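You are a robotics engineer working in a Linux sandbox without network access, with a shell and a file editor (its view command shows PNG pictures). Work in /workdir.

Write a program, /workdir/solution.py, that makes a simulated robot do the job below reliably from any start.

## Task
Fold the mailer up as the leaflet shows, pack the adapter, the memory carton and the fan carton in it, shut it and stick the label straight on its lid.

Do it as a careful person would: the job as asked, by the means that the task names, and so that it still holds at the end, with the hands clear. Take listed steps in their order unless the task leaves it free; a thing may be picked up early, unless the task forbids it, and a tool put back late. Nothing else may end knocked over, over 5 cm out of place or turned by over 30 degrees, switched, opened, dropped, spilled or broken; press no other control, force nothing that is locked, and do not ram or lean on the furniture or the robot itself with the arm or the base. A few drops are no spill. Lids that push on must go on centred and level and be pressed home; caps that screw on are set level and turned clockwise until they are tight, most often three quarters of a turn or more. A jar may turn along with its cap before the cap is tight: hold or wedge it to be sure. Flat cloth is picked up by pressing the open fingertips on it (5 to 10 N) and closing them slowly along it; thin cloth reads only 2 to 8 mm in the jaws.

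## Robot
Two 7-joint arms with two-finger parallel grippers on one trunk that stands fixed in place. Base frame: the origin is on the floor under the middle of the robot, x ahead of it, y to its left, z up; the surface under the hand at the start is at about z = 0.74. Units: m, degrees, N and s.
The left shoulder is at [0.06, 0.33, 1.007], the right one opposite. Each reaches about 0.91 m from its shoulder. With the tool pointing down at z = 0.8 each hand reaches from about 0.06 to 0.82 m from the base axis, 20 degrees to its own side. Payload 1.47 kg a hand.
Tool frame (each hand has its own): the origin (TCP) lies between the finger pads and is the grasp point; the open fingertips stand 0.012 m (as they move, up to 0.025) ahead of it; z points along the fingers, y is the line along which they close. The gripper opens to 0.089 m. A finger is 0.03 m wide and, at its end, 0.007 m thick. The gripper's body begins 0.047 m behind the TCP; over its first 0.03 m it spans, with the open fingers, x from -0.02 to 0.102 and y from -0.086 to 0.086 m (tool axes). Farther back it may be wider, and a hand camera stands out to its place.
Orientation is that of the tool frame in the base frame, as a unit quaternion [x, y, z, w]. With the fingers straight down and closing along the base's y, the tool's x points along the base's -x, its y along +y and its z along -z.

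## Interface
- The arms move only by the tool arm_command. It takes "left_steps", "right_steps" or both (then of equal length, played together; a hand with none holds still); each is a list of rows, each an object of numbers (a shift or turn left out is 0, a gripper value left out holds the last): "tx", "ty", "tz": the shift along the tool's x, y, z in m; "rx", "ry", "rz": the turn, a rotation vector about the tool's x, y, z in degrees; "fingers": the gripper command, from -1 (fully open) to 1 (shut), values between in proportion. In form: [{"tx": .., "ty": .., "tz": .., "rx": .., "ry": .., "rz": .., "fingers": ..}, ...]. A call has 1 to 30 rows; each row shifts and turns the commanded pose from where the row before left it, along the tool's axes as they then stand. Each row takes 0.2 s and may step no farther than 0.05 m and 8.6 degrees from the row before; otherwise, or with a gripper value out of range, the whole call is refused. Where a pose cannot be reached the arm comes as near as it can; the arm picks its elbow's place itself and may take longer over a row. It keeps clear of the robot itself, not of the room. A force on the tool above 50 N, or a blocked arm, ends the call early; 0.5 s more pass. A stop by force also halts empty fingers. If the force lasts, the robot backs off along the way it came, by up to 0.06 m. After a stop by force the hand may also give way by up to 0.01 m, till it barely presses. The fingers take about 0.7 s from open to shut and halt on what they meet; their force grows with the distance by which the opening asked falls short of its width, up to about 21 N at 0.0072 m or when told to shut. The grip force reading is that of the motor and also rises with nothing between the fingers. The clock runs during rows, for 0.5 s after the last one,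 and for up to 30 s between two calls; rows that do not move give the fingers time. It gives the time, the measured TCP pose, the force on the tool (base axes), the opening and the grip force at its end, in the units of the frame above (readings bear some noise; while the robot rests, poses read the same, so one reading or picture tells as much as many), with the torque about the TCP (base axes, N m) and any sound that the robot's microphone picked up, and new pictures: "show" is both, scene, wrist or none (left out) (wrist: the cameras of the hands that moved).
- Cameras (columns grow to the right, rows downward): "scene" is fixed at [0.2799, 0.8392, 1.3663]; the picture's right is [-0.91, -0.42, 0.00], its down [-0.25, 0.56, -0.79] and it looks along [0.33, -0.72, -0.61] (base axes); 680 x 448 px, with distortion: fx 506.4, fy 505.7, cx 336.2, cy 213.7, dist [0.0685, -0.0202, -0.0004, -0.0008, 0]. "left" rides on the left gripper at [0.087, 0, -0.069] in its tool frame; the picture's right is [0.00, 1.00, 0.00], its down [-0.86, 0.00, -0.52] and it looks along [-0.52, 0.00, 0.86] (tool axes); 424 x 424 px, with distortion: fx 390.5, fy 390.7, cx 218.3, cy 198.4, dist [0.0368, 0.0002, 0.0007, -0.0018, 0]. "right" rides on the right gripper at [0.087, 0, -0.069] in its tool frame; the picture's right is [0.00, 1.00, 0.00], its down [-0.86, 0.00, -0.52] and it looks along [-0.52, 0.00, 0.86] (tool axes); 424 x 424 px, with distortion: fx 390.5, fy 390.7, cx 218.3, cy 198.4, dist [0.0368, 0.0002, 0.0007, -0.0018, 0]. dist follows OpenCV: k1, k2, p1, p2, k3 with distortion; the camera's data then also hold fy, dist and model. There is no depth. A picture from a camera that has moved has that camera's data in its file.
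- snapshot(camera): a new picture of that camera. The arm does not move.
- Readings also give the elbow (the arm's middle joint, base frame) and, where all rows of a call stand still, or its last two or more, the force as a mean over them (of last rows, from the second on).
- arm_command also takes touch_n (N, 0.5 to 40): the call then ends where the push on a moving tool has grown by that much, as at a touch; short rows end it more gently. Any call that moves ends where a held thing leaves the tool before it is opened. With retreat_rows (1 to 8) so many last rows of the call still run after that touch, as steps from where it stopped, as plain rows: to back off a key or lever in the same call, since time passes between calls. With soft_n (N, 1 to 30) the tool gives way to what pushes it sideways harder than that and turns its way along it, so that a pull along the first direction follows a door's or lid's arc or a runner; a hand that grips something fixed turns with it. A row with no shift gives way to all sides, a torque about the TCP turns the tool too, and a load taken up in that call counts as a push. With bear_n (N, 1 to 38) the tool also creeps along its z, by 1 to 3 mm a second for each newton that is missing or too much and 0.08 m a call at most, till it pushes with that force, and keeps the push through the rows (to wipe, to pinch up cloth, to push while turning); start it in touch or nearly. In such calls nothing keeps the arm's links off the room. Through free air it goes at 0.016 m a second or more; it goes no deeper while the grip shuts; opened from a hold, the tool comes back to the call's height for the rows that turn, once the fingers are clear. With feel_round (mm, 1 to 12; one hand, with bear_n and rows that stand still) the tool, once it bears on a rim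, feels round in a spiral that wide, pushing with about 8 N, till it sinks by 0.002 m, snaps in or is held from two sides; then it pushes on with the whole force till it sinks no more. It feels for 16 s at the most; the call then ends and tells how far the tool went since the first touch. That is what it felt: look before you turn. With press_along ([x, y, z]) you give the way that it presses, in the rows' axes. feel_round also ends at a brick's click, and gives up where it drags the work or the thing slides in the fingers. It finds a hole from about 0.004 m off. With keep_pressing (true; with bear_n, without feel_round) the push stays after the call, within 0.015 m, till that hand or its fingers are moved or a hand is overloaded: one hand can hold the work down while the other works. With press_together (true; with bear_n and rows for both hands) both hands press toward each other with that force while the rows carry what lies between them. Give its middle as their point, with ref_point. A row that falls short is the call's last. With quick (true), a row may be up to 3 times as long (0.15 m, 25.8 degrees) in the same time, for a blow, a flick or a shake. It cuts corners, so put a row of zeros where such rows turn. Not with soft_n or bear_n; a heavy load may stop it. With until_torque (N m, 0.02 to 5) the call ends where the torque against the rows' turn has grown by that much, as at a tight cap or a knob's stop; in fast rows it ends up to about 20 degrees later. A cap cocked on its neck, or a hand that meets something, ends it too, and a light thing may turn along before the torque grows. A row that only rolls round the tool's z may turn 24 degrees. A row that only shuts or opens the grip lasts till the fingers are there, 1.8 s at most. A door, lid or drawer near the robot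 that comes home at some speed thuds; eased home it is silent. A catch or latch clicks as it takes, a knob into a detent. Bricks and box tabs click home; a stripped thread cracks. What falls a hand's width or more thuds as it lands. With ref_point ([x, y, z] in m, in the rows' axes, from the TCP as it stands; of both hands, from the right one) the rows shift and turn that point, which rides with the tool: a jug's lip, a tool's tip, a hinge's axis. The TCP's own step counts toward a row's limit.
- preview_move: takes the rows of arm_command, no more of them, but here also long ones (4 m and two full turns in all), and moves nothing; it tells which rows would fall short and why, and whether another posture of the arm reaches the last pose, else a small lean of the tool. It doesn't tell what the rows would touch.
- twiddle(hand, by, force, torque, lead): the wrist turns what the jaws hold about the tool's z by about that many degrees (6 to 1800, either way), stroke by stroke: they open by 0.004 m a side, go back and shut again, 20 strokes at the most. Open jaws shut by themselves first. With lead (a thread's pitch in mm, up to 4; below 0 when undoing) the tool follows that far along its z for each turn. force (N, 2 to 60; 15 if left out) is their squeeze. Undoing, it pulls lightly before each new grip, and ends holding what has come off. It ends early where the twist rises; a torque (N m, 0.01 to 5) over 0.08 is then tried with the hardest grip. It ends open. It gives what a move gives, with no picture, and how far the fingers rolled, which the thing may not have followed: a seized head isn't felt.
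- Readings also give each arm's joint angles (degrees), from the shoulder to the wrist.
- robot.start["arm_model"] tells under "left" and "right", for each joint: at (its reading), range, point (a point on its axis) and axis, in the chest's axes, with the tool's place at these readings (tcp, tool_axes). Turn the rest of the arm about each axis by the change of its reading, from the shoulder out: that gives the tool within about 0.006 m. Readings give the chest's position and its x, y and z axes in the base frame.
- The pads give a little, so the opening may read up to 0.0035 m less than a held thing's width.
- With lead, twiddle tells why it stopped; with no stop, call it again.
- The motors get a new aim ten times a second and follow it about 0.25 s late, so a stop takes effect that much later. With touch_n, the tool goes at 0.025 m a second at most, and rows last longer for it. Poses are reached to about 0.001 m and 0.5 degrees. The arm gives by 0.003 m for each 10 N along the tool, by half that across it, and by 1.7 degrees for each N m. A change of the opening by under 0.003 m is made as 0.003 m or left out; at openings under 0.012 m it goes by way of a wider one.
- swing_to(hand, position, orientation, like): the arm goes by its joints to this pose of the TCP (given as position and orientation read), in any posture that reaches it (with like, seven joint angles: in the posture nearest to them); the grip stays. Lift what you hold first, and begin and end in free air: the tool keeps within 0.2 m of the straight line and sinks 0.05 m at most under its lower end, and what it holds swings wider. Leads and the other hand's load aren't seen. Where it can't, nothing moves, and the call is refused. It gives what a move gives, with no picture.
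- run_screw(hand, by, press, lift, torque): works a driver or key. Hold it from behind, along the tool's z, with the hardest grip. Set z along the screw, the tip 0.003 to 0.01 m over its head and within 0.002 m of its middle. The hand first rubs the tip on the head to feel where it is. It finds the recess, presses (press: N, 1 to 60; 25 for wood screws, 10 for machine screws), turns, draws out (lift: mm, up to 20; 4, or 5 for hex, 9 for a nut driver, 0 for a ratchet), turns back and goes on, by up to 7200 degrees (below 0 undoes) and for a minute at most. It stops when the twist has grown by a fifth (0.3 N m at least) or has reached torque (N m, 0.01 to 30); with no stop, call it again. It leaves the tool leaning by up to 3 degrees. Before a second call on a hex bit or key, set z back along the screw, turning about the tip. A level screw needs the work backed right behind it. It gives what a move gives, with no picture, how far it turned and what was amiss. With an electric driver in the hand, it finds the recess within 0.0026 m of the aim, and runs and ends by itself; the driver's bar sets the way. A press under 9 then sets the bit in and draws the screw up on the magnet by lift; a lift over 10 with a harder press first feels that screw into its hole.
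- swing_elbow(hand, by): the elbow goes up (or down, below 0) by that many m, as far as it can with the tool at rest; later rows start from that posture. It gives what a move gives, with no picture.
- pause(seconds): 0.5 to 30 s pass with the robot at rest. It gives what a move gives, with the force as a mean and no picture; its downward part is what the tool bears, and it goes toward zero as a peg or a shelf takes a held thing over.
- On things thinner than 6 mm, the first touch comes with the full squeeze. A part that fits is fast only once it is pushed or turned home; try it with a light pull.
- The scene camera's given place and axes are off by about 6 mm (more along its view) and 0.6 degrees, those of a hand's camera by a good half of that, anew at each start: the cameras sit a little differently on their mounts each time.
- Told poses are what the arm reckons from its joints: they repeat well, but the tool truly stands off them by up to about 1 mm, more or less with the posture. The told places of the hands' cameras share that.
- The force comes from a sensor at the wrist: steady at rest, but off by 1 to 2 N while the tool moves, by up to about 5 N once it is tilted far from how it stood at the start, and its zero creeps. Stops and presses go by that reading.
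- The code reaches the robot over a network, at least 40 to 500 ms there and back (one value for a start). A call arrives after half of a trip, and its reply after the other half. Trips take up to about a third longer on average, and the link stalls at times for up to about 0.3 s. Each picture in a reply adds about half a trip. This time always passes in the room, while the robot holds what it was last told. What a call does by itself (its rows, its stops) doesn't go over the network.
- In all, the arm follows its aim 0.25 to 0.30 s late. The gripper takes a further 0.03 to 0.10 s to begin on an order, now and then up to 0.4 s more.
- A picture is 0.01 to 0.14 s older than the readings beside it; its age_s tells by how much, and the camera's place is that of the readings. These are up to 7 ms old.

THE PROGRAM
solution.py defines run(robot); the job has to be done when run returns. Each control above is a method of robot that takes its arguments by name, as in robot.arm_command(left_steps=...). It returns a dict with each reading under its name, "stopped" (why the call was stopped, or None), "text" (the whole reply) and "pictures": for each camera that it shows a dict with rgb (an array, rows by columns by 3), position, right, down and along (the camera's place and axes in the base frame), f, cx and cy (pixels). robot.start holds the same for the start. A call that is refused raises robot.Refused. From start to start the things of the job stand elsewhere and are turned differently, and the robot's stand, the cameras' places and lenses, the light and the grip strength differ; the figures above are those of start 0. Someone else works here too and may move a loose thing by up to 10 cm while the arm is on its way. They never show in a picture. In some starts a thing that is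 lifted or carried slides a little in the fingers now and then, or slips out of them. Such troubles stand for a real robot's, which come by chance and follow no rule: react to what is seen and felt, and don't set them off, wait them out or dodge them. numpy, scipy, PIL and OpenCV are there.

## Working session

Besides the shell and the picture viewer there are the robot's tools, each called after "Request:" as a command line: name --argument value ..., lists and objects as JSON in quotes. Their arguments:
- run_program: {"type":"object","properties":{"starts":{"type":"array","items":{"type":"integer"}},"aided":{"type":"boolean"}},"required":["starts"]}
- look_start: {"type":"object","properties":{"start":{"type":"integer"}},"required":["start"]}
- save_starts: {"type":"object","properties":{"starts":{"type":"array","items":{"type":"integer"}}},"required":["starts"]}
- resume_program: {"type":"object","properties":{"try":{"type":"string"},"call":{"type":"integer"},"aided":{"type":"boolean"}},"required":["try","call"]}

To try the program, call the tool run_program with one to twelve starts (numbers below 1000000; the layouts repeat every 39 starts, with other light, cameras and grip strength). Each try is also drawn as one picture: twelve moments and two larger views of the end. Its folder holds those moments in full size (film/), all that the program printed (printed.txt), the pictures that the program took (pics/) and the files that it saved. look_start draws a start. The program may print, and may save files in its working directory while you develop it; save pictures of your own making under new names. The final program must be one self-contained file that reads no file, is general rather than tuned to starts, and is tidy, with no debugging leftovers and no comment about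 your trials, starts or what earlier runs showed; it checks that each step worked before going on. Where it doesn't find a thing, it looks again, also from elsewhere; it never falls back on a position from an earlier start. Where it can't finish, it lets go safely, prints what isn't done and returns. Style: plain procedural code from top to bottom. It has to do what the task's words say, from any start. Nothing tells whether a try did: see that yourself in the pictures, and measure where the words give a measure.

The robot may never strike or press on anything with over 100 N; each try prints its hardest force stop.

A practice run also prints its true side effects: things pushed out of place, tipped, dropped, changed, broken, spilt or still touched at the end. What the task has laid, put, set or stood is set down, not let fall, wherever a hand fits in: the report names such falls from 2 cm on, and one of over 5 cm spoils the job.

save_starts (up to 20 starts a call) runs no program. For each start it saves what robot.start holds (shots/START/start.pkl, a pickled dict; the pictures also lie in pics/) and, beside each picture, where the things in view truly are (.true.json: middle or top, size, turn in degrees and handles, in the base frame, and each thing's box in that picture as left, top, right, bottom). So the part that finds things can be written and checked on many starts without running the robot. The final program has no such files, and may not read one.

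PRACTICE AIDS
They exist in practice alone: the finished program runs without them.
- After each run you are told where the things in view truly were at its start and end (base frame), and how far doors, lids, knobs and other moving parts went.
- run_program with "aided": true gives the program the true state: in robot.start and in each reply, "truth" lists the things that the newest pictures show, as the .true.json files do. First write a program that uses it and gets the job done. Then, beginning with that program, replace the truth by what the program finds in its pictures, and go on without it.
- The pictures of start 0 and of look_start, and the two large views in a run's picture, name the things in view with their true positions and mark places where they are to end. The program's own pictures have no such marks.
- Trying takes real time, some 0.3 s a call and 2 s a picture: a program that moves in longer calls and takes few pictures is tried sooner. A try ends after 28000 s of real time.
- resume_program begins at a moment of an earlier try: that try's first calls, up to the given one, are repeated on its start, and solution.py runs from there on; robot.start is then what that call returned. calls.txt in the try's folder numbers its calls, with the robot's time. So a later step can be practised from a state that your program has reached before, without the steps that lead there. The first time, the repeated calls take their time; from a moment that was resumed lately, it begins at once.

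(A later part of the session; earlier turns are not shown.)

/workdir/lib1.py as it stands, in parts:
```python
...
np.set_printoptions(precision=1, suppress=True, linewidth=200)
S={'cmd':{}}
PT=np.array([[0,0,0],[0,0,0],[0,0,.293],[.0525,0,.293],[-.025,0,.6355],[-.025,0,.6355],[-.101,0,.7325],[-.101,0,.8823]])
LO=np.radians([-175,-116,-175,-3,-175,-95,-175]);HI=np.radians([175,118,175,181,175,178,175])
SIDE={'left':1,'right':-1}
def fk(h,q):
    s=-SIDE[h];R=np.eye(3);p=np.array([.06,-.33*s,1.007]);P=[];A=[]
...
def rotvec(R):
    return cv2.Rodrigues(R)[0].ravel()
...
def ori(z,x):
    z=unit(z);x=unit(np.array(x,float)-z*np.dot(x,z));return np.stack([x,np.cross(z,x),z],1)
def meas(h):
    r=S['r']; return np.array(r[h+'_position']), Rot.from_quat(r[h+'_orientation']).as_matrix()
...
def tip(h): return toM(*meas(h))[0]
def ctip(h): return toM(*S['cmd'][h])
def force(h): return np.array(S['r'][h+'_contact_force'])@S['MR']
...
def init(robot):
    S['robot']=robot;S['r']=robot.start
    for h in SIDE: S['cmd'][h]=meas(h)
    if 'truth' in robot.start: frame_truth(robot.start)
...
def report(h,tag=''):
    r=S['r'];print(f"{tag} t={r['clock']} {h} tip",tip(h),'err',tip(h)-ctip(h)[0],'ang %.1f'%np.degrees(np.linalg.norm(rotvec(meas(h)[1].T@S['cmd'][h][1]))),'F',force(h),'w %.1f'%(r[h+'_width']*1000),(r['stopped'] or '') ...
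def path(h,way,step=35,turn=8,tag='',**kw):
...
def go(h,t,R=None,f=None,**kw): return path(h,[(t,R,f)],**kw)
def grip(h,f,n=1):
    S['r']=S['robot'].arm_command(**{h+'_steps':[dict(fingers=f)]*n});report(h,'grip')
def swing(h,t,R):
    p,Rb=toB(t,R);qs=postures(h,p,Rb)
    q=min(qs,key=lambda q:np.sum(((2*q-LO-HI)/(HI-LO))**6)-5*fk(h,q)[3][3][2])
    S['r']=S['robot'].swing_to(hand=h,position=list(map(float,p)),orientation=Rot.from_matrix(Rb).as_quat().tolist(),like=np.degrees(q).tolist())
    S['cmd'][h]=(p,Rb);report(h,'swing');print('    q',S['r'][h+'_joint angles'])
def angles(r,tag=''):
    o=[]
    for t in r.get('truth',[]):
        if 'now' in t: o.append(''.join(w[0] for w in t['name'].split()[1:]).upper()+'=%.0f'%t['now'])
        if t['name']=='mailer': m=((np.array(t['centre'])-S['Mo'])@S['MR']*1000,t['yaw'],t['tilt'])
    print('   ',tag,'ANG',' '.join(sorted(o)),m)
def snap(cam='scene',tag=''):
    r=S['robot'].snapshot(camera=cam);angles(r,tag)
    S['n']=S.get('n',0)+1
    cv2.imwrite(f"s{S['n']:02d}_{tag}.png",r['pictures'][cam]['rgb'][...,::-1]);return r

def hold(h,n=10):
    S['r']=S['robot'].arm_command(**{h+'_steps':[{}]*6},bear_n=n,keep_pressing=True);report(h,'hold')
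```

Request:
run_program --starts '[35]' --aided true

```text
start 35: the program ran to its end; ended at 46 s after 37 calls; force stops 0; side effects: post box is still touched; picture: runs/008_start35/film.png
truly, at the start (base frame, m): mailer middle [0.515, -0.001, 0.741], turned -88.0 degrees; adapter middle [0.61, 0.336, 0.758], turned -87.0 degrees; mailer inside top [0.519, 0.0, 0.743], turned -88.0 degrees; memory carton middle [0.534, 0.332, 0.754], turned -87.0 degrees; fan carton middle [0.453, 0.327, 0.755], turned -87.0 degrees; label middle [0.628, -0.253, 0.815], turned -58.0 degrees; mailer right front ear middle [0.429, -0.119, 0.741], turned to -0.0 degrees (shut 90.0, open 0.0); mailer right outer wall middle [0.518, -0.126, 0.741], turned to -0.0 degrees (shut 90.0, open 0.0); mailer right wall top middle [0.52, -0.16, 0.741], turned to 0.0 degrees (shut 90.0, open 0.0); mailer right inner wall middle [0.521, -0.195, 0.741], turned to 0.0 degrees (shut 90.0, open 0.0); mailer front wall middle [0.425, -0.003, 0.741], turned to 0.0 degrees (shut 90.0, open 0.0); mailer right back ear middle [0.607, -0.114, 0.741], turned to 0.0 degrees (shut 90.0, open 0.0); label feeder middle [0.66, -0.234, 0.777], turned -58.0 degrees; mailer back wall middle [0.605, 0.002, 0.741], turned to -0.0 degrees (shut 90.0, open 0.0); mailer left inner wall middle [0.509, 0.193, 0.741], turned to 0.0 degrees (shut 90.0, open 0.0); mailer left wall top middle [0.51, 0.159, 0.741], turned to 0.0 degrees (shut 90.0, open 0.0)
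truly, at the end (base frame, m): mailer middle [0.518, 0.002, 0.741], turned -89.0 degrees; adapter middle [0.61, 0.336, 0.758], turned -87.0 degrees; mailer inside top [0.522, 0.002, 0.743], turned -89.0 degrees; memory carton middle [0.534, 0.332, 0.754], turned -87.0 degrees; fan carton middle [0.453, 0.327, 0.755], turned -87.0 degrees; label middle [0.628, -0.253, 0.815], turned -58.0 degrees; mailer right outer wall middle [0.521, -0.123, 0.742], turned to 0.0 degrees (shut 90.0, open 0.0); mailer right back ear middle [0.61, -0.112, 0.742], turned to 0.0 degrees (shut 90.0, open 0.0); mailer front wall middle [0.428, 0.0, 0.742], turned to 1.1 degrees (shut 90.0, open 0.0); mailer right wall top middle [0.521, -0.158, 0.742], turned to -0.0 degrees (shut 90.0, open 0.0); mailer back wall middle [0.609, 0.004, 0.741], turned to 0.0 degrees (shut 90.0, open 0.0); mailer left front ear middle [0.427, 0.116, 0.742], turned to 0.0 degrees (shut 90.0, open 0.0); mailer right front ear middle [0.431, -0.116, 0.742], turned to 0.0 degrees (shut 90.0, open 0.0); mailer right inner wall middle [0.522, -0.192, 0.742], turned to -0.0 degrees (shut 90.0, open 0.0); mailer right lid wing middle [0.7, -0.1, 0.742], turned to 0.0 degrees (shut 90.0, open 0.0); mailer lid middle [0.698, 0.005, 0.741], turned to -0.0 degrees (shut 90.0, open 0.0)
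truly, parts that move: mailer right front ear turns from 90 (shut) to 0 (open) degrees: -0 at the start, -0 to -0 on the way, 0 at the end; mailer right outer wall turns from 90 (shut) to 0 (open) degrees: -0 at the start, -0 to -0 on the way, 0 at the end; mailer right wall top turns from 90 (shut) to 0 (open) degrees: 0 at the start, 0 to 0 on the way, -0 at the end; mailer right inner wall turns from 90 (shut) to 0 (open) degrees: 0 at the start, 0 to 0 on the way, -0 at the end; mailer front wall turns from 90 (shut) to 0 (open) degrees: 0 at the start, 0 to 1.1 on the way, 1.1 at the end; mailer right back ear turns from 90 (shut) to 0 (open) degrees: 0 at the start, 0 to 0 on the way, 0 at the end; mailer back wall turns from 90 (shut) to 0 (open) degrees: -0 at the start, -0 to -0 on the way, 0 at the end; mailer left inner wall turns from 90 (shut) to 0 (open) degrees: 0 at the start, 0 to 0 on the way, 0 at the end
.3  5.8] w 0.0  
 t=30.7 right tip [57.7 22.5  4.2] err [-2.3  2.5 -2.8] ang 0.2 F [ 2.6 -2.8 11.1] w 0.0  
     ANG BW=0 FW=-0 LFE=0 LOW=0 RBE=0 RFE=0 RIW=-0 RLW=0 ROW=0 RWT=-0 (array([-1.9,  2.1,  1. ]), -88.0, 0)
2 t=31.9 left tip [ -50.4 -123.5    1.1] err [-0.4 -1.6 -1.1] ang 0.3 F [-0.5 -1.7  0.1] w 0.0  
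 t=31.9 right tip [57.6 22.6  4.3] err [-2.4  2.6 -2.7] ang 0.2 F [ 1.9 -2.4 10.9] w 0.0  
    2 ANG BW=0 FW=0 LFE=0 LOW=0 RBE=0 RFE=0 RIW=-0 RLW=0 ROW=0 RWT=-0 (array([-2.9,  3.1,  1. ]), -89.0, 0)
5 t=34.1 left tip [ -50.5 -123.1    4.7] err [-0.5 -1.4 -0.7] ang 0.1 F [-0.4 -0.1  0. ] w 0.0  
 t=34.1 right tip [57.4 22.9  4.2] err [-2.6  2.9 -2.8] ang 0.3 F [ 2.2 -2.8 12.6] w 0.0  
    5 ANG BW=0 FW=1 LFE=0 LOW=-0 RBE=0 RFE=0 RIW=-0 RLW=0 ROW=0 RWT=-0 (array([-2.9,  3.1,  1. ]), -89.0, 0)
10 t=35.5 left tip [ -51.3 -122.2   10.2] err [-1.3 -1.1 -0.7] ang 0.2 F [ 0.1 -0.1  0.1] w 0.0  
 t=35.5 right tip [57.4 23.   4.2] err [-2.6  3.  -2.8] ang 0.3 F [ 2.1 -3.  12.6] w 0.0  
    10 ANG BW=0 FW=1 LFE=0 LOW=-0 RBE=0 RFE=0 RIW=-0 RLW=0 ROW=0 RWT=-0 (array([-2.9,  3.1,  1. ]), -89.0, 0)
20 t=37.4 left tip [ -50.4 -119.    20.3] err [-0.4 -0.8 -1.1] ang 0.1 F [-0.1  0.1  0.1] w 0.0  
 t=37.4 right tip [57.4 23.   4.2] err [-2.6  3.  -2.8] ang 0.3 F [ 2.2 -3.  12.5] w 0.0  
    20 ANG BW=0 FW=1 LFE=0 LOW=-0 RBE=0 RFE=0 RIW=-0 RLW=0 ROW=0 RWT=-0 (array([-2.9,  3.1,  1. ]), -89.0, 0)
30 t=39.2 left tip [ -51.1 -114.5   30.7] err [-1.1 -0.9 -0.5] ang 0.1 F [-0.3  0.1 -0.2] w 0.0  
 t=39.2 right tip [57.4 23.   4.2] err [-2.6  3.  -2.8] ang 0.3 F [ 2.1 -2.6 12.1] w 0.0  
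    30 ANG BW=0 FW=1 LFE=0 LOW=-0 RBE=0 RFE=0 RIW=-0 RLW=0 ROW=0 RWT=-0 (array([-2.9,  3.1,  1. ]), -89.0, 0)
45 t=41.4 left tip [ -49.9 -104.2   43.8] err [ 0.1 -0.5 -0.4] ang 0.1 F [ 0.1 -0.1  0.3] w 0.0  
 t=41.4 right tip [57.4 23.   4.2] err [-2.6  3.  -2.8] ang 0.3 F [ 1.9 -2.7 12.2] w 0.0  
    45 ANG BW=0 FW=1 LFE=0 LOW=-0 RBE=0 RFE=0 RIW=-0 RLW=0 ROW=0 RWT=-0 (array([-2.9,  3.1,  1. ]), -89.0, 0)
60 t=43.6 left tip [-51.  -90.9  53.4] err [-1.  -0.2 -0.7] ang 0.1 F [-0.1 -0.1  0.2] w 0.0  
 t=43.6 right tip [57.3 23.   4.2] err [-2.7  3.  -2.8] ang 0.3 F [ 2.  -2.8 12.4] w 0.0  
    60 ANG BW=0 FW=1 LFE=0 LOW=-0 RBE=0 RFE=0 RIW=-0 RLW=0 ROW=0 RWT=-0 (array([-2.9,  3.1,  1. ]), -89.0, 0)
 t=45.9 left tip [ -50.5 -130.5   53.9] err [-0.5  0.3 -0.2] ang 0.1 F [0.2 0.1 0.3] w 0.0  
     ANG BW=0 FW=1 L=-0 LFE=0 RBE=0 RFE=0 RIW=-0 RLW=0 ROW=0 RWT=-0 (array([-2.9,  3.1,  1. ]), -89.0, 0)
```

```bash
cd /workdir; d=$(ls -d runs/* | tail -1); head -24 $d/printed.txt | cut -c1-330
```

```text
grip t=1.5 right tip [125.3 -74.9 243.6] err [0.  0.  0.1] ang 0.0 F [-0.  -0.1  0. ] w 0.0  
grip t=3.0 left tip [-253.   -83.4  303.3] err [0.  0.1 0. ] ang 0.0 F [ 0.   0.1 -0.1] w 0.0  
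swing t=9.0 left tip [-199.7  -49.7  200.4] err [0.3 0.3 0.4] ang 0.2 F [ 0.1 -0.1  0.3] w 0.0  
    q [3.7, -9.2, 14.1, 127.2, 2.5, 61.9, 108.2]
swing t=13.0 right tip [59.7 20.2 99.9] err [-0.3  0.2 -0.1] ang 0.1 F [-0.1 -0.3  0.1] w 0.0  
    q [24.8, 17.7, -0.6, 114.6, 22.9, 43.7, 6.1]
 t=14.5 right tip [60.  19.9  6.9] err [ 0.  -0.1 -0.1] ang 0.2 F [-0.  -0.2 -0.1] w 0.0  
hold t=16.4 right tip [58.1 22.2  4.1] err [-1.9  2.2 -2.9] ang 0.1 F [ 3.4 -3.7 11.9] w 0.0  
 t=18.5 left tip [ -50.  -133.3   39.3] err [ 0.  -0.3 -0.7] ang 0.3 F [0.4 0.2 0.2] w 0.0  
 t=19.7 left tip [ -49.5 -133.5    1.8] err [ 0.5 -0.5 -0.2] ang 0.1 F [-0.  -0.1  0.2] w 0.0  
 t=20.6 left tip [ -50.2 -133.6    1.1] err [-0.2 -0.6  0.1] ang 0.1 F [-0.2 -0.3  0.3] w 0.0  
 t=21.5 left tip [ -50.2 -133.5    1. ] err [-0.2 -0.5  1. ] ang 0.2 F [-0.7 -0.2  2.4] w 0.0  
 t=22.4 left tip [ -50.1 -133.5    1. ] err [-0.1 -0.5  1.5] ang 0.1 F [-1.8 -0.9  5.4] w 0.0  
 t=23.3 left tip [ -50.1 -133.5    1. ] err [-0.1 -0.5  2. ] ang 0.1 F [-1.8 -0.9  5.1] w 0.0  
 t=24.2 left tip [ -49.6 -131.5    0.8] err [ 0.4 -2.5  1.5] ang 0.3 F [-0.1 -3.9  6.6] w 0.0  
 t=25.1 left tip [ -49.5 -130.8    0.9] err [ 0.5 -2.8  1.6] ang 0.4 F [-0.6 -4.1  7. ] w 0.0  
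 t=26.1 left tip [ -49.3 -129.8    0.8] err [ 0.7 -2.8  1.5] ang 0.4 F [-0.6 -3.9  7.1] w 0.0  
 t=27.0 left tip [ -49.3 -128.8    1. ] err [ 0.7 -2.8  1.7] ang 0.4 F [-0.5 -3.7  7.1] w 0.0  
 t=27.9 left tip [ -49.1 -127.9    0.9] err [ 0.9 -2.9  1.6] ang 0.3 F [-0.4 -4.   7. ] w 0.0  
 t=28.8 left tip [ -48.9 -126.5    1. ] err [ 1.1 -2.5  1.7] ang 0.3 F [-0.3 -3.8  6.3] w 0.0  
 t=29.8 left tip [ -48.9 -125.     1. ] err [ 1.1 -2.   1.7] ang 0.3 F [-0.6 -4.3  6.2] w 0.0  
 t=30.7 left tip [ -48.9 -124.8    1. ] err [ 1.1 -2.8  1.7] ang 0.3 F [ 0.8 -4.3  5.8] w 0.0  
 t=30.7 right tip [57.7 22.5  4.2] err [-2.3  2.5 -2.8] ang 0.2 F [ 2.6 -2.8 11.1] w 0.0  
     ANG BW=0 FW=-0 LFE=0 LOW=0 RBE=0 RFE=0 RIW=-0 RLW=0 ROW=0 RWT=-0 (array([-1.9,  2.1,  1. ]), -88.0, 0)
```

```bash
cd /workdir; cat lib1.py > solution.py; cat >> solution.py <<'E'
def run(robot):
    init(robot)
    Rr=ori([0,-.3,-1],[0,1,0])
    grip('right',-.8);grip('left',1)
    swing('left',[-200,-50,200],ori([0,0,-1],[-1,0,0]))
    swing('right',[20,40,100],Rr)
    go('right',[20,40,1]);hold('right',15)
    Rl=ori([0,0,-1],[-1,0,0])
    x=-25
    go('left',[x,-133,40],Rl);go('left',[x,-133,2.0])
    for y in (-131,-129,-127,-126,-125,-124): go('left',[x,y,.8])
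    report('right')
    y=-124;L=62.5;off=-59-L-y
    snap()
    for a in (2,5,10,20,30,45,60):
        go('left',[x,-59-L*np.cos(np.radians(a))-off,.8+L*np.sin(np.radians(a))*(1 if a<35 else .8)],step=3,tag=str(a));snap(tag=str(a))
    go('left',ctip('left')[0]-Y*40);snap()
E
```

```text
(no output)
```

Request:
run_program --starts '[35]' --aided true

```text
start 35: the program ran to its end; ended at 39 s after 31 calls; force stops 0; side effects: post box is still touched; picture: runs/009_start35/film.png
truly, at the start (base frame, m): mailer middle [0.515, -0.001, 0.741], turned -88.0 degrees; adapter middle [0.61, 0.336, 0.758], turned -87.0 degrees; mailer inside top [0.519, 0.0, 0.743], turned -88.0 degrees; memory carton middle [0.534, 0.332, 0.754], turned -87.0 degrees; fan carton middle [0.453, 0.327, 0.755], turned -87.0 degrees; label middle [0.628, -0.253, 0.815], turned -58.0 degrees; mailer right front ear middle [0.429, -0.119, 0.741], turned to -0.0 degrees (shut 90.0, open 0.0); mailer right outer wall middle [0.518, -0.126, 0.741], turned to -0.0 degrees (shut 90.0, open 0.0); mailer right wall top middle [0.52, -0.16, 0.741], turned to 0.0 degrees (shut 90.0, open 0.0); mailer right inner wall middle [0.521, -0.195, 0.741], turned to 0.0 degrees (shut 90.0, open 0.0); mailer front wall middle [0.425, -0.003, 0.741], turned to 0.0 degrees (shut 90.0, open 0.0); mailer right back ear middle [0.607, -0.114, 0.741], turned to 0.0 degrees (shut 90.0, open 0.0); label feeder middle [0.66, -0.234, 0.777], turned -58.0 degrees; mailer back wall middle [0.605, 0.002, 0.741], turned to -0.0 degrees (shut 90.0, open 0.0); mailer left inner wall middle [0.509, 0.193, 0.741], turned to 0.0 degrees (shut 90.0, open 0.0); mailer left wall top middle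 [0.51, 0.159, 0.741], turned to 0.0 degrees (shut 90.0, open 0.0)
truly, at the end (base frame, m): mailer middle [0.529, 0.0, 0.741], turned -91.0 degrees; adapter middle [0.61, 0.336, 0.758], turned -87.0 degrees; mailer inside top [0.533, -0.001, 0.743], turned -91.0 degrees; memory carton middle [0.534, 0.332, 0.754], turned -87.0 degrees; fan carton middle [0.453, 0.327, 0.755], turned -87.0 degrees; label middle [0.628, -0.253, 0.815], turned -58.0 degrees; mailer back wall middle [0.62, -0.002, 0.741], turned to -0.0 degrees (shut 90.0, open 0.0); mailer front wall middle [0.439, 0.001, 0.742], turned to 1.7 degrees (shut 90.0, open 0.0); mailer right back ear middle [0.617, -0.118, 0.742], turned to 0.2 degrees (shut 90.0, open 0.0); mailer right outer wall middle [0.527, -0.125, 0.742], turned to 0.4 degrees (shut 90.0, open 0.0); mailer left front ear middle [0.442, 0.117, 0.742], turned to -0.1 degrees (shut 90.0, open 0.0); mailer lid middle [0.709, -0.003, 0.742], turned to 0.0 degrees (shut 90.0, open 0.0); mailer right wall top middle [0.527, -0.16, 0.742], turned to -0.0 degrees (shut 90.0, open 0.0); mailer left back ear middle [0.62, 0.114, 0.742], turned to 0.1 degrees (shut 90.0, open 0.0); mailer left outer wall middle [0.531, 0.125, 0.742], turned to 0.0 degrees (shut 90.0, open 0.0); mailer right front ear middle [0.438, -0.115, 0.742], turned to -0.1 degrees (shut 90.0, open 0.0)
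truly, parts that move: mailer right front ear turns from 90 (shut) to 0 (open) degrees: -0 at the start, -0.1 to -0 on the way, -0.1 at the end; mailer right outer wall turns from 90 (shut) to 0 (open) degrees: -0 at the start, -0 to 1.6 on the way, 0.4 at the end; mailer right wall top turns from 90 (shut) to 0 (open) degrees: 0 at the start, 0 to 0 on the way, -0 at the end; mailer right inner wall turns from 90 (shut) to 0 (open) degrees: 0 at the start, 0 to 0 on the way, 0 at the end; mailer front wall turns from 90 (shut) to 0 (open) degrees: 0 at the start, 0 to 15.8 on the way, 1.7 at the end; mailer right back ear turns from 90 (shut) to 0 (open) degrees: 0 at the start, 0 to 0.2 on the way, 0.2 at the end; mailer back wall turns from 90 (shut) to 0 (open) degrees: -0 at the start, -0 to 7.5 on the way, -0 at the end; mailer left inner wall turns from 90 (shut) to 0 (open) degrees: 0 at the start, 0 to 0 on the way, 0 at the end
 w 0.0  
 t=19.7 left tip [ -24.8 -133.1    2. ] err [ 0.2 -0.1  0. ] ang 0.4 F [0.1 0.2 0.3] w 0.0  
 t=20.6 left tip [ -24.4 -131.7    1.2] err [ 0.6 -0.7  0.4] ang 0.3 F [0.  0.  0.1] w 0.0  
 t=21.6 left tip [ -25.  -129.6    1.4] err [ 0.  -0.6  0.6] ang 0.3 F [-0.1 -0.2  0.6] w 0.0  
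 t=22.5 left tip [ -24.9 -127.7    1.3] err [ 0.1 -0.7  0.5] ang 0.3 F [-0.2 -0.1  0.2] w 0.0  
 t=23.6 left tip [ -24.5 -126.9    0.8] err [ 0.5 -0.9  0. ] ang 0.4 F [-1.  -1.6  1.7] w 0.0  
 t=24.5 left tip [ -25.1 -126.2    0.9] err [-0.1 -1.2  0.1] ang 0.3 F [-0.2 -1.6  0.5] w 0.0  
 t=25.4 left tip [ -25.1 -125.9    0.9] err [-0.1 -1.9  0.1] ang 0.4 F [-0.9 -3.9  1.2] w 0.0  
 t=25.4 right tip [19.3 40.  -1.8] err [-0.7  0.  -2.8] ang 0.9 F [ 2.2 -3.9 16.4] w 82.8  
     ANG BW=0 FW=-0 L=-0 LBE=0 LFE=0 LOW=0 RBE=0 RFE=0 ROW=0 RWT=-0 (array([-1.,  0.,  2.]), -88.0, 0)
2 t=26.6 left tip [ -25.3 -125.7    2.4] err [-0.3 -1.8 -0.6] ang 0.4 F [-1.1 -3.5 -0.1] w 0.0  
    2 ANG BW=0 FW=0 L=-0 LBE=0 LFE=0 LOW=0 RBE=0 RFE=0 ROW=0 RWT=-0 (array([-1.,  1.,  2.]), -88.0, 0)
5 t=28.0 left tip [ -25.2 -125.1    5.6] err [-0.2 -1.4 -0.6] ang 0.5 F [-0.6 -3.4 -0.4] w 0.0  
    5 ANG BW=1 FW=1 L=-0 LBE=0 LFE=0 LOW=0 RBE=0 RFE=0 ROW=0 RWT=-0 (array([-1.,  1.,  3.]), -88.0, 1)
10 t=29.4 left tip [ -25.5 -125.    10.8] err [-0.5 -2.  -0.9] ang 0.4 F [-0.5 -3.3 -0.4] w 0.0  
    10 ANG BW=2 FW=2 L=-0 LBE=0 LFE=0 LOW=0 RBE=0 RFE=0 ROW=0 RWT=-0 (array([-1.,  1.,  4.]), -89.0, 3)
20 t=31.3 left tip [ -25.5 -123.7   20.8] err [-0.5 -3.5 -1.4] ang 0.6 F [-1.2 -5.3 -0.3] w 0.0  
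    20 ANG BW=5 FW=3 L=-0 LBE=0 LFE=0 LOW=1 RBE=0 RFE=0 ROW=1 RWT=-0 (array([-1.,  1.,  7.]), -89.0, 5)
30 t=33.1 left tip [ -25.5 -121.2   30.4] err [-0.5 -5.6 -1.6] ang 0.8 F [-1.9 -8.5  0.6] w 0.0  
    30 ANG BW=8 FW=5 L=-0 LBE=0 LFE=0 LOW=1 RBE=0 RFE=-0 ROW=1 RWT=-0 (array([-0.9,  2. ,  9. ]), -89.0, 8)
45 t=34.9 left tip [ -26.4 -114.1   33.3] err [-1.4 -8.4 -2.8] ang 1.4 F [ -4.1 -13.5   1.4] w 0.0  
    45 ANG BW=7 FW=9 L=0 LBE=0 LFE=0 LOW=2 RBE=0 RFE=-0 ROW=2 RWT=-0 (array([-0.7,  8. ,  9. ]), -89.0, 7)
60 t=37.7 left tip [ -26.5 -101.1   40.3] err [-1.5 -8.4 -3.8] ang 1.4 F [ -5.  -13.6   1.7] w 0.0  
    60 ANG BW=7 FW=16 L=0 LBE=0 LFE=0 LOW=2 RBE=0 RFE=-0 ROW=2 RWT=-0 (array([ 1.6, 17. ,  9. ]), -91.0, 7)
 t=39.1 left tip [ -25.5 -132.5   43.3] err [-0.5  0.3 -0.8] ang 0.3 F [-0.1  0.3 -0.2] w 0.0  
     ANG BW=-0 FW=2 L=0 LBE=0 LFE=-0 LOW=0 RBE=0 RFE=-0 ROW=0 RWT=-0 (array([-0.5, 14. ,  1. ]), -91.0, 0)
```

```bash
cd /workdir; d=$(ls -d runs/* | tail -1); head -18 $d/printed.txt | cut -c1-330
```

```text
grip t=1.1 right tip [125.3 -75.  243.6] err [-0.  -0.1  0.1] ang 0.0 F [0.  0.  0.1] w 80.1  
grip t=2.6 left tip [-253.1  -83.5  303.3] err [-0.1  0.   0. ] ang 0.0 F [0.  0.1 0. ] w 0.0  
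swing t=8.6 left tip [-200.6  -50.2  199.9] err [-0.6 -0.2 -0.1] ang 0.3 F [0.1 0.4 0.1] w 0.0  
    q [5.0, -9.4, 12.8, 127.5, 2.3, 61.7, 108.8]
swing t=13.0 right tip [ 20.3  40.  100.1] err [0.3 0.  0.1] ang 0.2 F [-0.  -0.1  0.1] w 80.1  
    q [26.9, 42.3, 2.7, 72.0, 5.9, 80.8, 25.5]
 t=14.4 right tip [19.5 41.   1.9] err [-0.5  1.   0.9] ang 0.2 F [-0.5  0.   0.7] w 80.1  
hold t=16.3 right tip [19.5 39.4 -2. ] err [-0.5 -0.6 -3. ] ang 0.7 F [ 2.6 -5.2 17.3] w 82.8  
 t=18.6 left tip [ -24.4 -133.7   39.6] err [ 0.6 -0.7 -0.4] ang 0.4 F [-0.  -0.3 -0.3] w 0.0  
 t=19.7 left tip [ -24.8 -133.1    2. ] err [ 0.2 -0.1  0. ] ang 0.4 F [0.1 0.2 0.3] w 0.0  
 t=20.6 left tip [ -24.4 -131.7    1.2] err [ 0.6 -0.7  0.4] ang 0.3 F [0.  0.  0.1] w 0.0  
 t=21.6 left tip [ -25.  -129.6    1.4] err [ 0.  -0.6  0.6] ang 0.3 F [-0.1 -0.2  0.6] w 0.0  
 t=22.5 left tip [ -24.9 -127.7    1.3] err [ 0.1 -0.7  0.5] ang 0.3 F [-0.2 -0.1  0.2] w 0.0  
 t=23.6 left tip [ -24.5 -126.9    0.8] err [ 0.5 -0.9  0. ] ang 0.4 F [-1.  -1.6  1.7] w 0.0  
 t=24.5 left tip [ -25.1 -126.2    0.9] err [-0.1 -1.2  0.1] ang 0.3 F [-0.2 -1.6  0.5] w 0.0  
 t=25.4 left tip [ -25.1 -125.9    0.9] err [-0.1 -1.9  0.1] ang 0.4 F [-0.9 -3.9  1.2] w 0.0  
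 t=25.4 right tip [19.3 40.  -1.8] err [-0.7  0.  -2.8] ang 0.9 F [ 2.2 -3.9 16.4] w 82.8  
     ANG BW=0 FW=-0 L=-0 LBE=0 LFE=0 LOW=0 RBE=0 RFE=0 ROW=0 RWT=-0 (array([-1.,  0.,  2.]), -88.0, 0)
```

```bash
cd /workdir; cat lib1.py > solution.py; cat >> solution.py <<'E'
def run(robot):
    init(robot)
    Rr=ori([0,-.45,-1],[0,1,0])
    grip('right',-.8);grip('left',1)
    Rl=ori([0,.1,-1],[0,-1,0])
    swing('left',[-100,-150,200],Rl)
    swing('right',[0,-5,100],Rr)
    go('right',[0,-5,6]);hold('right',15)
    x=-30
    go('left',[x,-145,40],Rl);go('left',[x,-145,2.8])
    for y in (-138,-136,-134): go('left',[x,y,2.6])
    L=62.5;off=-59-L+134
    snap()
    def at(a): return [x,-59-L*np.cos(np.radians(a))+off*0-12.5,2.6+L*np.sin(np.radians(a))]
    for a in (5,10,15,20,25,30):
        go('left',at(a),step=3,tag=str(a));print('tq',S['r']['left_torque']);snap(tag=str(a))
    for y in (-120,-110,-100,-130,-150,-100,-90,-80,-75,-120,-75,-70,-65,-60,-100,-60,-55,-50,-100):
        go('left',[x,y,35],step=5,tag=str(y));snap(tag=str(y))
    S['r']=robot.pause(seconds=10);snap()
    S['r']=robot.pause(seconds=30);snap()
E
```

```text
(no output)
```

Request:
run_program --starts '[35]' --aided true

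```text
start 35: the program ran to its end; ended at 104 s after 66 calls; force stops 0; side effects: post box is still touched; picture: runs/010_start35/film.png
truly, at the start (base frame, m): mailer middle [0.515, -0.001, 0.741], turned -88.0 degrees; adapter middle [0.61, 0.336, 0.758], turned -87.0 degrees; mailer inside top [0.519, 0.0, 0.743], turned -88.0 degrees; memory carton middle [0.534, 0.332, 0.754], turned -87.0 degrees; fan carton middle [0.453, 0.327, 0.755], turned -87.0 degrees; label middle [0.628, -0.253, 0.815], turned -58.0 degrees; mailer right front ear middle [0.429, -0.119, 0.741], turned to -0.0 degrees (shut 90.0, open 0.0); mailer right outer wall middle [0.518, -0.126, 0.741], turned to -0.0 degrees (shut 90.0, open 0.0); mailer right wall top middle [0.52, -0.16, 0.741], turned to 0.0 degrees (shut 90.0, open 0.0); mailer right inner wall middle [0.521, -0.195, 0.741], turned to 0.0 degrees (shut 90.0, open 0.0); mailer front wall middle [0.425, -0.003, 0.741], turned to 0.0 degrees (shut 90.0, open 0.0); mailer right back ear middle [0.607, -0.114, 0.741], turned to 0.0 degrees (shut 90.0, open 0.0); label feeder middle [0.66, -0.234, 0.777], turned -58.0 degrees; mailer back wall middle [0.605, 0.002, 0.741], turned to -0.0 degrees (shut 90.0, open 0.0); mailer left inner wall middle [0.509, 0.193, 0.741], turned to 0.0 degrees (shut 90.0, open 0.0); mailer left wall top middle [0.51, 0.159, 0.741], turned to 0.0 degrees (shut 90.0, open 0.0)
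truly, at the end (base frame, m): mailer middle [0.515, 0.0, 0.741], turned -88.0 degrees; adapter middle [0.61, 0.336, 0.758], turned -87.0 degrees; mailer inside top [0.519, 0.0, 0.743], turned -88.0 degrees; memory carton middle [0.534, 0.332, 0.754], turned -87.0 degrees; fan carton middle [0.453, 0.327, 0.755], turned -87.0 degrees; label middle [0.628, -0.253, 0.815], turned -58.0 degrees; mailer front wall middle [0.425, -0.003, 0.741], turned to 0.0 degrees (shut 90.0, open 0.0); mailer back wall middle [0.605, 0.002, 0.741], turned to 0.0 degrees (shut 90.0, open 0.0); mailer left front ear middle [0.422, 0.113, 0.741], turned to 0.0 degrees (shut 90.0, open 0.0); mailer left outer wall middle [0.511, 0.125, 0.741], turned to 0.0 degrees (shut 90.0, open 0.0); mailer right outer wall middle [0.518, -0.125, 0.741], turned to 0.0 degrees (shut 90.0, open 0.0); mailer left back ear middle [0.6, 0.118, 0.741], turned to 0.0 degrees (shut 90.0, open 0.0); mailer right back ear middle [0.607, -0.114, 0.741], turned to 0.0 degrees (shut 90.0, open 0.0); mailer right front ear middle [0.429, -0.119, 0.741], turned to 0.0 degrees (shut 90.0, open 0.0); mailer left wall top middle [0.51, 0.159, 0.741], turned to -0.0 degrees (shut 90.0, open 0.0); mailer right wall top middle [0.519, -0.16, 0.741], turned to -0.0 degrees (shut 90.0, open 0.0)
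truly, parts that move: mailer right front ear turns from 90 (shut) to 0 (open) degrees: -0 at the start, -0 to -0 on the way, 0 at the end; mailer right outer wall turns from 90 (shut) to 0 (open) degrees: -0 at the start, -0 to -0 on the way, 0 at the end; mailer right wall top turns from 90 (shut) to 0 (open) degrees: 0 at the start, 0 to 0 on the way, -0 at the end; mailer right inner wall turns from 90 (shut) to 0 (open) degrees: 0 at the start, 0 to 0 on the way, 0 at the end; mailer front wall turns from 90 (shut) to 0 (open) degrees: 0 at the start, 0 to 0 on the way, 0 at the end; mailer right back ear turns from 90 (shut) to 0 (open) degrees: 0 at the start, 0 to 0 on the way, 0 at the end; mailer back wall turns from 90 (shut) to 0 (open) degrees: -0 at the start, -0 to -0 on the way, 0 at the end; mailer left inner wall turns from 90 (shut) to 0 (open) degrees: 0 at the start, 0 to 0 on the way, 0 at the end
T=-0 RBE=0 RFE=0 ROW=0 RWT=-0 (array([-1.,  0.,  1.]), -88.0, 0)
-75 t=41.4 left tip [-30.5 -74.8  35.7] err [-0.5  0.2  0.7] ang 0.1 F [ 0.1 -0.1  0.1] w 0.0  
    -75 ANG BW=0 FW=0 LBE=0 LFE=0 LOW=0 LWT=-0 RBE=0 RFE=0 ROW=0 RWT=-0 (array([-1.,  0.,  1.]), -88.0, 0)
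-120 t=44.2 left tip [ -30.6 -120.7   35.6] err [-0.6 -0.7  0.6] ang 0.1 F [0.2 0.3 0.1] w 0.0  
    -120 ANG BW=0 FW=0 LBE=0 LFE=0 LOW=0 LWT=-0 RBE=0 RFE=0 ROW=0 RWT=-0 (array([-1.,  0.,  1.]), -88.0, 0)
-75 t=47.0 left tip [-30.4 -74.7  35.6] err [-0.4  0.3  0.6] ang 0.1 F [0.2 0.1 0.1] w 0.0  
    -75 ANG BW=0 FW=0 LBE=0 LFE=0 LOW=0 LWT=-0 RBE=0 RFE=0 ROW=0 RWT=-0 (array([-1.,  0.,  1.]), -88.0, 0)
-70 t=48.2 left tip [-29.  -69.7  36. ] err [1.  0.3 1. ] ang 0.1 F [-0.1 -0.1  0.1] w 0.0  
    -70 ANG BW=0 FW=0 LBE=0 LFE=0 LOW=0 LWT=-0 RBE=0 RFE=0 ROW=0 RWT=-0 (array([-1.,  0.,  1.]), -88.0, 0)
-65 t=49.5 left tip [-30.3 -65.1  35.7] err [-0.3 -0.1  0.7] ang 0.1 F [0.2 0.1 0.1] w 0.0  
    -65 ANG BW=0 FW=0 LBE=0 LFE=0 LOW=0 LWT=-0 RBE=0 RFE=0 ROW=0 RWT=-0 (array([-1.,  0.,  1.]), -88.0, 0)
-60 t=50.7 left tip [-29.4 -59.8  35.2] err [0.6 0.2 0.2] ang 0.1 F [-0.1 -0.2  0.1] w 0.0  
    -60 ANG BW=0 FW=0 LBE=0 LFE=0 LOW=0 LWT=-0 RBE=0 RFE=0 ROW=0 RWT=-0 (array([-1.,  0.,  1.]), -88.0, 0)
-100 t=53.3 left tip [ -29.7 -100.6   35.8] err [ 0.3 -0.6  0.8] ang 0.1 F [0.1 0.1 0.2] w 0.0  
    -100 ANG BW=0 FW=0 LBE=0 LFE=0 LOW=0 LWT=-0 RBE=0 RFE=0 ROW=0 RWT=-0 (array([-1.,  0.,  1.]), -88.0, 0)
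-60 t=56.0 left tip [-29.4 -59.9  35.7] err [0.6 0.1 0.7] ang 0.1 F [ 0.1 -0.4  0.1] w 0.0  
    -60 ANG BW=0 FW=0 LBE=0 LFE=0 LOW=0 LWT=-0 RBE=0 RFE=0 ROW=0 RWT=-0 (array([-1.,  0.,  1.]), -88.0, 0)
-55 t=57.2 left tip [-29.9 -55.3  35.5] err [ 0.1 -0.3  0.5] ang 0.1 F [-0.3 -0.1  0.1] w 0.0  
    -55 ANG BW=0 FW=0 LBE=0 LFE=0 LOW=0 LWT=-0 RBE=0 RFE=0 ROW=0 RWT=-0 (array([-1.,  0.,  1.]), -88.0, 0)
-50 t=58.4 left tip [-30.5 -50.2  35.7] err [-0.5 -0.2  0.7] ang 0.1 F [-0.1 -0.2  0.3] w 0.0  
    -50 ANG BW=0 FW=0 LBE=0 LFE=0 LOW=0 LWT=-0 RBE=0 RFE=0 ROW=0 RWT=-0 (array([-1.,  0.,  1.]), -88.0, 0)
-100 t=61.5 left tip [ -29.8 -100.3   35.4] err [ 0.2 -0.3  0.4] ang 0.1 F [ 0.1 -0.1  0.2] w 0.0  
    -100 ANG BW=0 FW=0 LBE=0 LFE=0 LOW=0 LWT=-0 RBE=0 RFE=0 ROW=0 RWT=-0 (array([-1.,  0.,  1.]), -88.0, 0)
     ANG BW=0 FW=0 LBE=0 LFE=0 LOW=0 LWT=-0 RBE=0 RFE=0 ROW=0 RWT=-0 (array([-1.,  0.,  1.]), -88.0, 0)
     ANG BW=0 FW=0 LBE=0 LFE=0 LOW=0 LWT=-0 RBE=0 RFE=0 ROW=0 RWT=-0 (array([-1.,  0.,  1.]), -88.0, 0)
```

```bash
cd /workdir; d=$(ls -d runs/* | tail -1); cat $d/printed.txt | sed -E 's/ (L|R)[A-Z]*=-?0//g' | cut -c1-200
```

```text
grip t=1.1 right tip [125.3 -75.  243.6] err [-0.  -0.1  0.1] ang 0.0 F [ 0.1 -0.   0. ] w 80.1  
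grip t=2.6 left tip [-253.1  -83.5  303.3] err [-0.1  0.   0. ] ang 0.0 F [0.  0.1 0. ] w 0.0  
swing t=4.1 left tip [ -99.7 -150.2  200.5] err [ 0.3 -0.2  0.5] ang 0.3 F [0.3 0.1 0.2] w 0.0  
    q [75.2, -23.3, -31.5, 137.9, -19.1, 59.9, -123.5]
swing t=8.6 right tip [-0.  -4.9 99.7] err [-0.   0.1 -0.3] ang 0.2 F [-0.  -0.3  0.1] w 80.1  
    q [30.8, 42.6, -0.1, 72.1, 11.4, 86.7, 25.9]
 t=9.9 right tip [-0.4 -4.7  6.3] err [-0.4  0.3  0.3] ang 0.1 F [-0.  -0.2  0.1] w 80.1  
hold t=11.8 right tip [-0.2 -6.5  0.4] err [-0.2 -1.5 -5.6] ang 0.9 F [ 1.8  0.3 15.5] w 82.5  
 t=13.5 left tip [ -30.2 -145.3   40. ] err [-0.2 -0.3  0. ] ang 0.2 F [0.1 0.1 0.5] w 0.0  
 t=14.6 left tip [ -30.1 -145.2    3.1] err [-0.1 -0.2  0.3] ang 0.1 F [0.1 0.5 0.1] w 0.0  
 t=15.5 left tip [ -29.6 -138.1    2.8] err [ 0.4 -0.1  0.2] ang 0.1 F [-0.2  0.   0.4] w 0.0  
 t=16.4 left tip [ -29.7 -136.5    2.9] err [ 0.3 -0.5  0.3] ang 0.1 F [-0.1  0.   0.3] w 0.0  
 t=17.4 left tip [ -30.5 -134.6    3. ] err [-0.5 -0.6  0.4] ang 0.1 F [ 0.1  0.1 -0.1] w 0.0  
     ANG BW=0 FW=0 (array([0., 0., 1.]), -88.0, 0)
5 t=18.8 left tip [ -30.3 -133.7    7.9] err [-0.3  0.1 -0.1] ang 0.1 F [-0.  -0.4  0. ] w 0.0  
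tq [0.01, -0.06, 0.0]
    5 ANG BW=0 FW=0 (array([0., 0., 1.]), -88.0, 0)
10 t=20.2 left tip [ -30.1 -133.1   14.2] err [-0.1 -0.   0.8] ang 0.1 F [0.  0.4 0.2] w 0.0  
tq [0.01, 0.06, 0.0]
    10 ANG BW=0 FW=0 (array([0., 0., 1.]), -88.0, 0)
15 t=21.6 left tip [ -30.  -132.3   18.8] err [-0.  -0.4  0. ] ang 0.1 F [0.1 0.1 0.4] w 0.0  
tq [0.03, 0.01, 0.0]
    15 ANG BW=0 FW=0 (array([0., 0., 1.]), -88.0, 0)
20 t=23.1 left tip [ -29.5 -130.    24.9] err [0.5 0.2 0.9] ang 0.1 F [-0.3  0.1  0. ] w 0.0  
tq [-0.04, 0.01, -0.02]
    20 ANG BW=0 FW=0 (array([0., 0., 1.]), -88.0, 0)
25 t=24.5 left tip [ -29.6 -128.1   29.2] err [0.4 0.  0.2] ang 0.1 F [-0.1  0.1  0.1] w 0.0  
tq [-0.01, 0.01, 0.0]
    25 ANG BW=0 FW=0 (array([0., 0., 1.]), -88.0, 0)
30 t=25.9 left tip [ -30.5 -125.6   33.9] err [-0.5  0.1  0.1] ang 0.1 F [-0.2 -0.1 -0.1] w 0.0  
tq [-0.02, -0.02, 0.0]
    30 ANG BW=0 FW=0 (array([0., 0., 1.]), -88.0, 0)
-120 t=27.4 left tip [ -29.6 -120.4   35.5] err [ 0.4 -0.4  0.5] ang 0.1 F [0.1 0.2 0.2] w 0.0  
    -120 ANG BW=0 FW=0 (array([0., 0., 1.]), -88.0, 0)
-110 t=28.8 left tip [ -29.8 -110.7   35.9] err [ 0.2 -0.7  0.9] ang 0.1 F [-0.2  0.   0.1] w 0.0  
    -110 ANG BW=0 FW=0 (array([0., 0., 1.]), -88.0, 0)
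-100 t=30.2 left tip [ -29.7 -100.3   35.1] err [ 0.3 -0.3  0.1] ang 0.1 F [-0.  -0.1  0.2] w 0.0  
    -100 ANG BW=0 FW=0 (array([0., 0., 1.]), -88.0, 0)
-130 t=32.4 left tip [ -30.4 -130.1   35.7] err [-0.4 -0.1  0.7] ang 0.1 F [-0.4  0.2  0.2] w 0.0  
    -130 ANG BW=0 FW=0 (array([0., 0., 1.]), -88.0, 0)
-150 t=34.2 left tip [ -30.  -150.3   34.9] err [ 0.  -0.3 -0.1] ang 0.1 F [-0.1  0.   0.1] w 0.0  
    -150 ANG BW=0 FW=0 (array([0., 0., 1.]), -88.0, 0)
-100 t=37.3 left tip [ -29.9 -100.4   34.9] err [ 0.1 -0.4 -0.1] ang 0.1 F [0.  0.  0.2] w 0.0  
    -100 ANG BW=0 FW=0 (array([-1.,  0.,  1.]), -88.0, 0)
-90 t=38.7 left tip [-30.1 -90.2  35.2] err [-0.1 -0.2  0.2] ang 0.1 F [0.  0.1 0.1] w 0.0  
    -90 ANG BW=0 FW=0 (array([-1.,  0.,  1.]), -88.0, 0)
-80 t=40.1 left tip [-29.9 -80.3  35.9] err [ 0.1 -0.3  0.9] ang 0.1 F [-0.2  0.   0.2] w 0.0  
    -80 ANG BW=0 FW=0 (array([-1.,  0.,  1.]), -88.0, 0)
-75 t=41.4 left tip [-30.5 -74.8  35.7] err [-0.5  0.2  0.7] ang 0.1 F [ 0.1 -0.1  0.1] w 0.0  
    -75 ANG BW=0 FW=0 (array([-1.,  0.,  1.]), -88.0, 0)
-120 t=44.2 left tip [ -30.6 -120.7   35.6] err [-0.6 -0.7  0.6] ang 0.1 F [0.2 0.3 0.1] w 0.0  
    -120 ANG BW=0 FW=0 (array([-1.,  0.,  1.]), -88.0, 0)
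-75 t=47.0 left tip [-30.4 -74.7  35.6] err [-0.4  0.3  0.6] ang 0.1 F [0.2 0.1 0.1] w 0.0  
    -75 ANG BW=0 FW=0 (array([-1.,  0.,  1.]), -88.0, 0)
-70 t=48.2 left tip [-29.  -69.7  36. ] err [1.  0.3 1. ] ang 0.1 F [-0.1 -0.1  0.1] w 0.0  
    -70 ANG BW=0 FW=0 (array([-1.,  0.,  1.]), -88.0, 0)
-65 t=49.5 left tip [-30.3 -65.1  35.7] err [-0.3 -0.1  0.7] ang 0.1 F [0.2 0.1 0.1] w 0.0  
    -65 ANG BW=0 FW=0 (array([-1.,  0.,  1.]), -88.0, 0)
-60 t=50.7 left tip [-29.4 -59.8  35.2] err [0.6 0.2 0.2] ang 0.1 F [-0.1 -0.2  0.1] w 0.0  
    -60 ANG BW=0 FW=0 (array([-1.,  0.,  1.]), -88.0, 0)
-100 t=53.3 left tip [ -29.7 -100.6   35.8] err [ 0.3 -0.6  0.8] ang 0.1 F [0.1 0.1 0.2] w 0.0  
    -100 ANG BW=0 FW=0 (array([-1.,  0.,  1.]), -88.0, 0)
-60 t=56.0 left tip [-29.4 -59.9  35.7] err [0.6 0.1 0.7] ang 0.1 F [ 0.1 -0.4  0.1] w 0.0  
    -60 ANG BW=0 FW=0 (array([-1.,  0.,  1.]), -88.0, 0)
-55 t=57.2 left tip [-29.9 -55.3  35.5] err [ 0.1 -0.3  0.5] ang 0.1 F [-0.3 -0.1  0.1] w 0.0  
    -55 ANG BW=0 FW=0 (array([-1.,  0.,  1.]), -88.0, 0)
-50 t=58.4 left tip [-30.5 -50.2  35.7] err [-0.5 -0.2  0.7] ang 0.1 F [-0.1 -0.2  0.3] w 0.0  
    -50 ANG BW=0 FW=0 (array([-1.,  0.,  1.]), -88.0, 0)
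-100 t=61.5 left tip [ -29.8 -100.3   35.4] err [ 0.2 -0.3  0.4] ang 0.1 F [ 0.1 -0.1  0.2] w 0.0  
    -100 ANG BW=0 FW=0 (array([-1.,  0.,  1.]), -88.0, 0)
     ANG BW=0 FW=0 (array([-1.,  0.,  1.]), -88.0, 0)
     ANG BW=0 FW=0 (array([-1.,  0.,  1.]), -88.0, 0)
```

```bash
cd /workdir; python3 - <<'E'
s=open('lib1.py').read()
s=s.replace("S={'cmd':{}}\n","""S={'cmd':{}}
import builtins
def print(*a):
    with open('log.txt','a') as f: builtins.print(*a,file=f)
""")
s=s.replace("if 'now' in t: o.append","if 'now' in t and abs(t['now'])>=1.5: o.append").replace("'=%.0f'%t['now'])","'=%.1f'%t['now'])")
s=s.replace("' '.join(sorted(o)),m)","' '.join(sorted(o)),*m)")
s=s.replace('''print(f"{tag} t={r['clock']} {h} tip",tip(h),'err',tip(h)-ctip(h)[0],'ang %.1f'%np.degrees(np.linalg.norm(rotvec(meas(h)[1].T@S['cmd'][h][1]))),'F',force(h),'w %.1f'%(r[h+'_width']*1000),''','''e=tip(h)-ctip(h)[0];a=np.degrees(np.linalg.norm(rotvec(meas(h)[1].T@S['cmd'][h][1])));w=r[h+'_width']*1000;print(f"{tag} {h[0]}",tip(h),*(('err',e) if abs(e).max()>1.3 else ()),'ang %.1f'%a if a>1 else '','F',force(h),'w %.1f'%w if w>0 else '',''')
open('lib1.py','w').write(s)
E
cat > lg <<'E'
#!/bin/bash
d=$(ls -d /workdir/runs/* | tail -1); cat $d/log.txt | tr -s ' ' | cut -c1-220
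E
chmod +x lg
cat lib1.py > solution.py; cat >> solution.py <<'E'
def run(robot):
    init(robot)
    Rr=ori([0,-.45,-1],[0,1,0])
    grip('right',-.8);grip('left',1)
    Rl=ori([0,0,-1],[-1,0,0])
    swing('left',[-100,-150,200],Rl)
    swing('right',[0,0,100],Rr)
    go('right',[0,0,6]);hold('right',15)
    x=-30
    go('left',[x,-135,40],Rl);go('left',[x,-135,2])
    for y in (-128,-125): go('left',[x,y,.8])
    L=62.5
    def at(a): return [x,-59-L*np.cos(np.radians(a))-3.5,.8+L*np.sin(np.radians(a))]
    for a in (5,10,15,20,25,30):
        go('left',at(a),step=3,tag=str(a));r=snap(tag=str(a))
    if [t['now'] for t in r['truth'] if t['name']=='mailer front wall'][0]<10: return
    for y in (-110,-100,-130,-100,-90,-80,-120,-75,-70,-65,-100,-60,-55,-50,-100):
        go('left',[x,y,33],ori([0,.15,-1],[-1,0,0]),step=5,tag=str(y));snap(tag=str(y))
    S['r']=robot.pause(seconds=10);snap()
    S['r']=robot.pause(seconds=30);snap()
E
```

```text
(no output)
```

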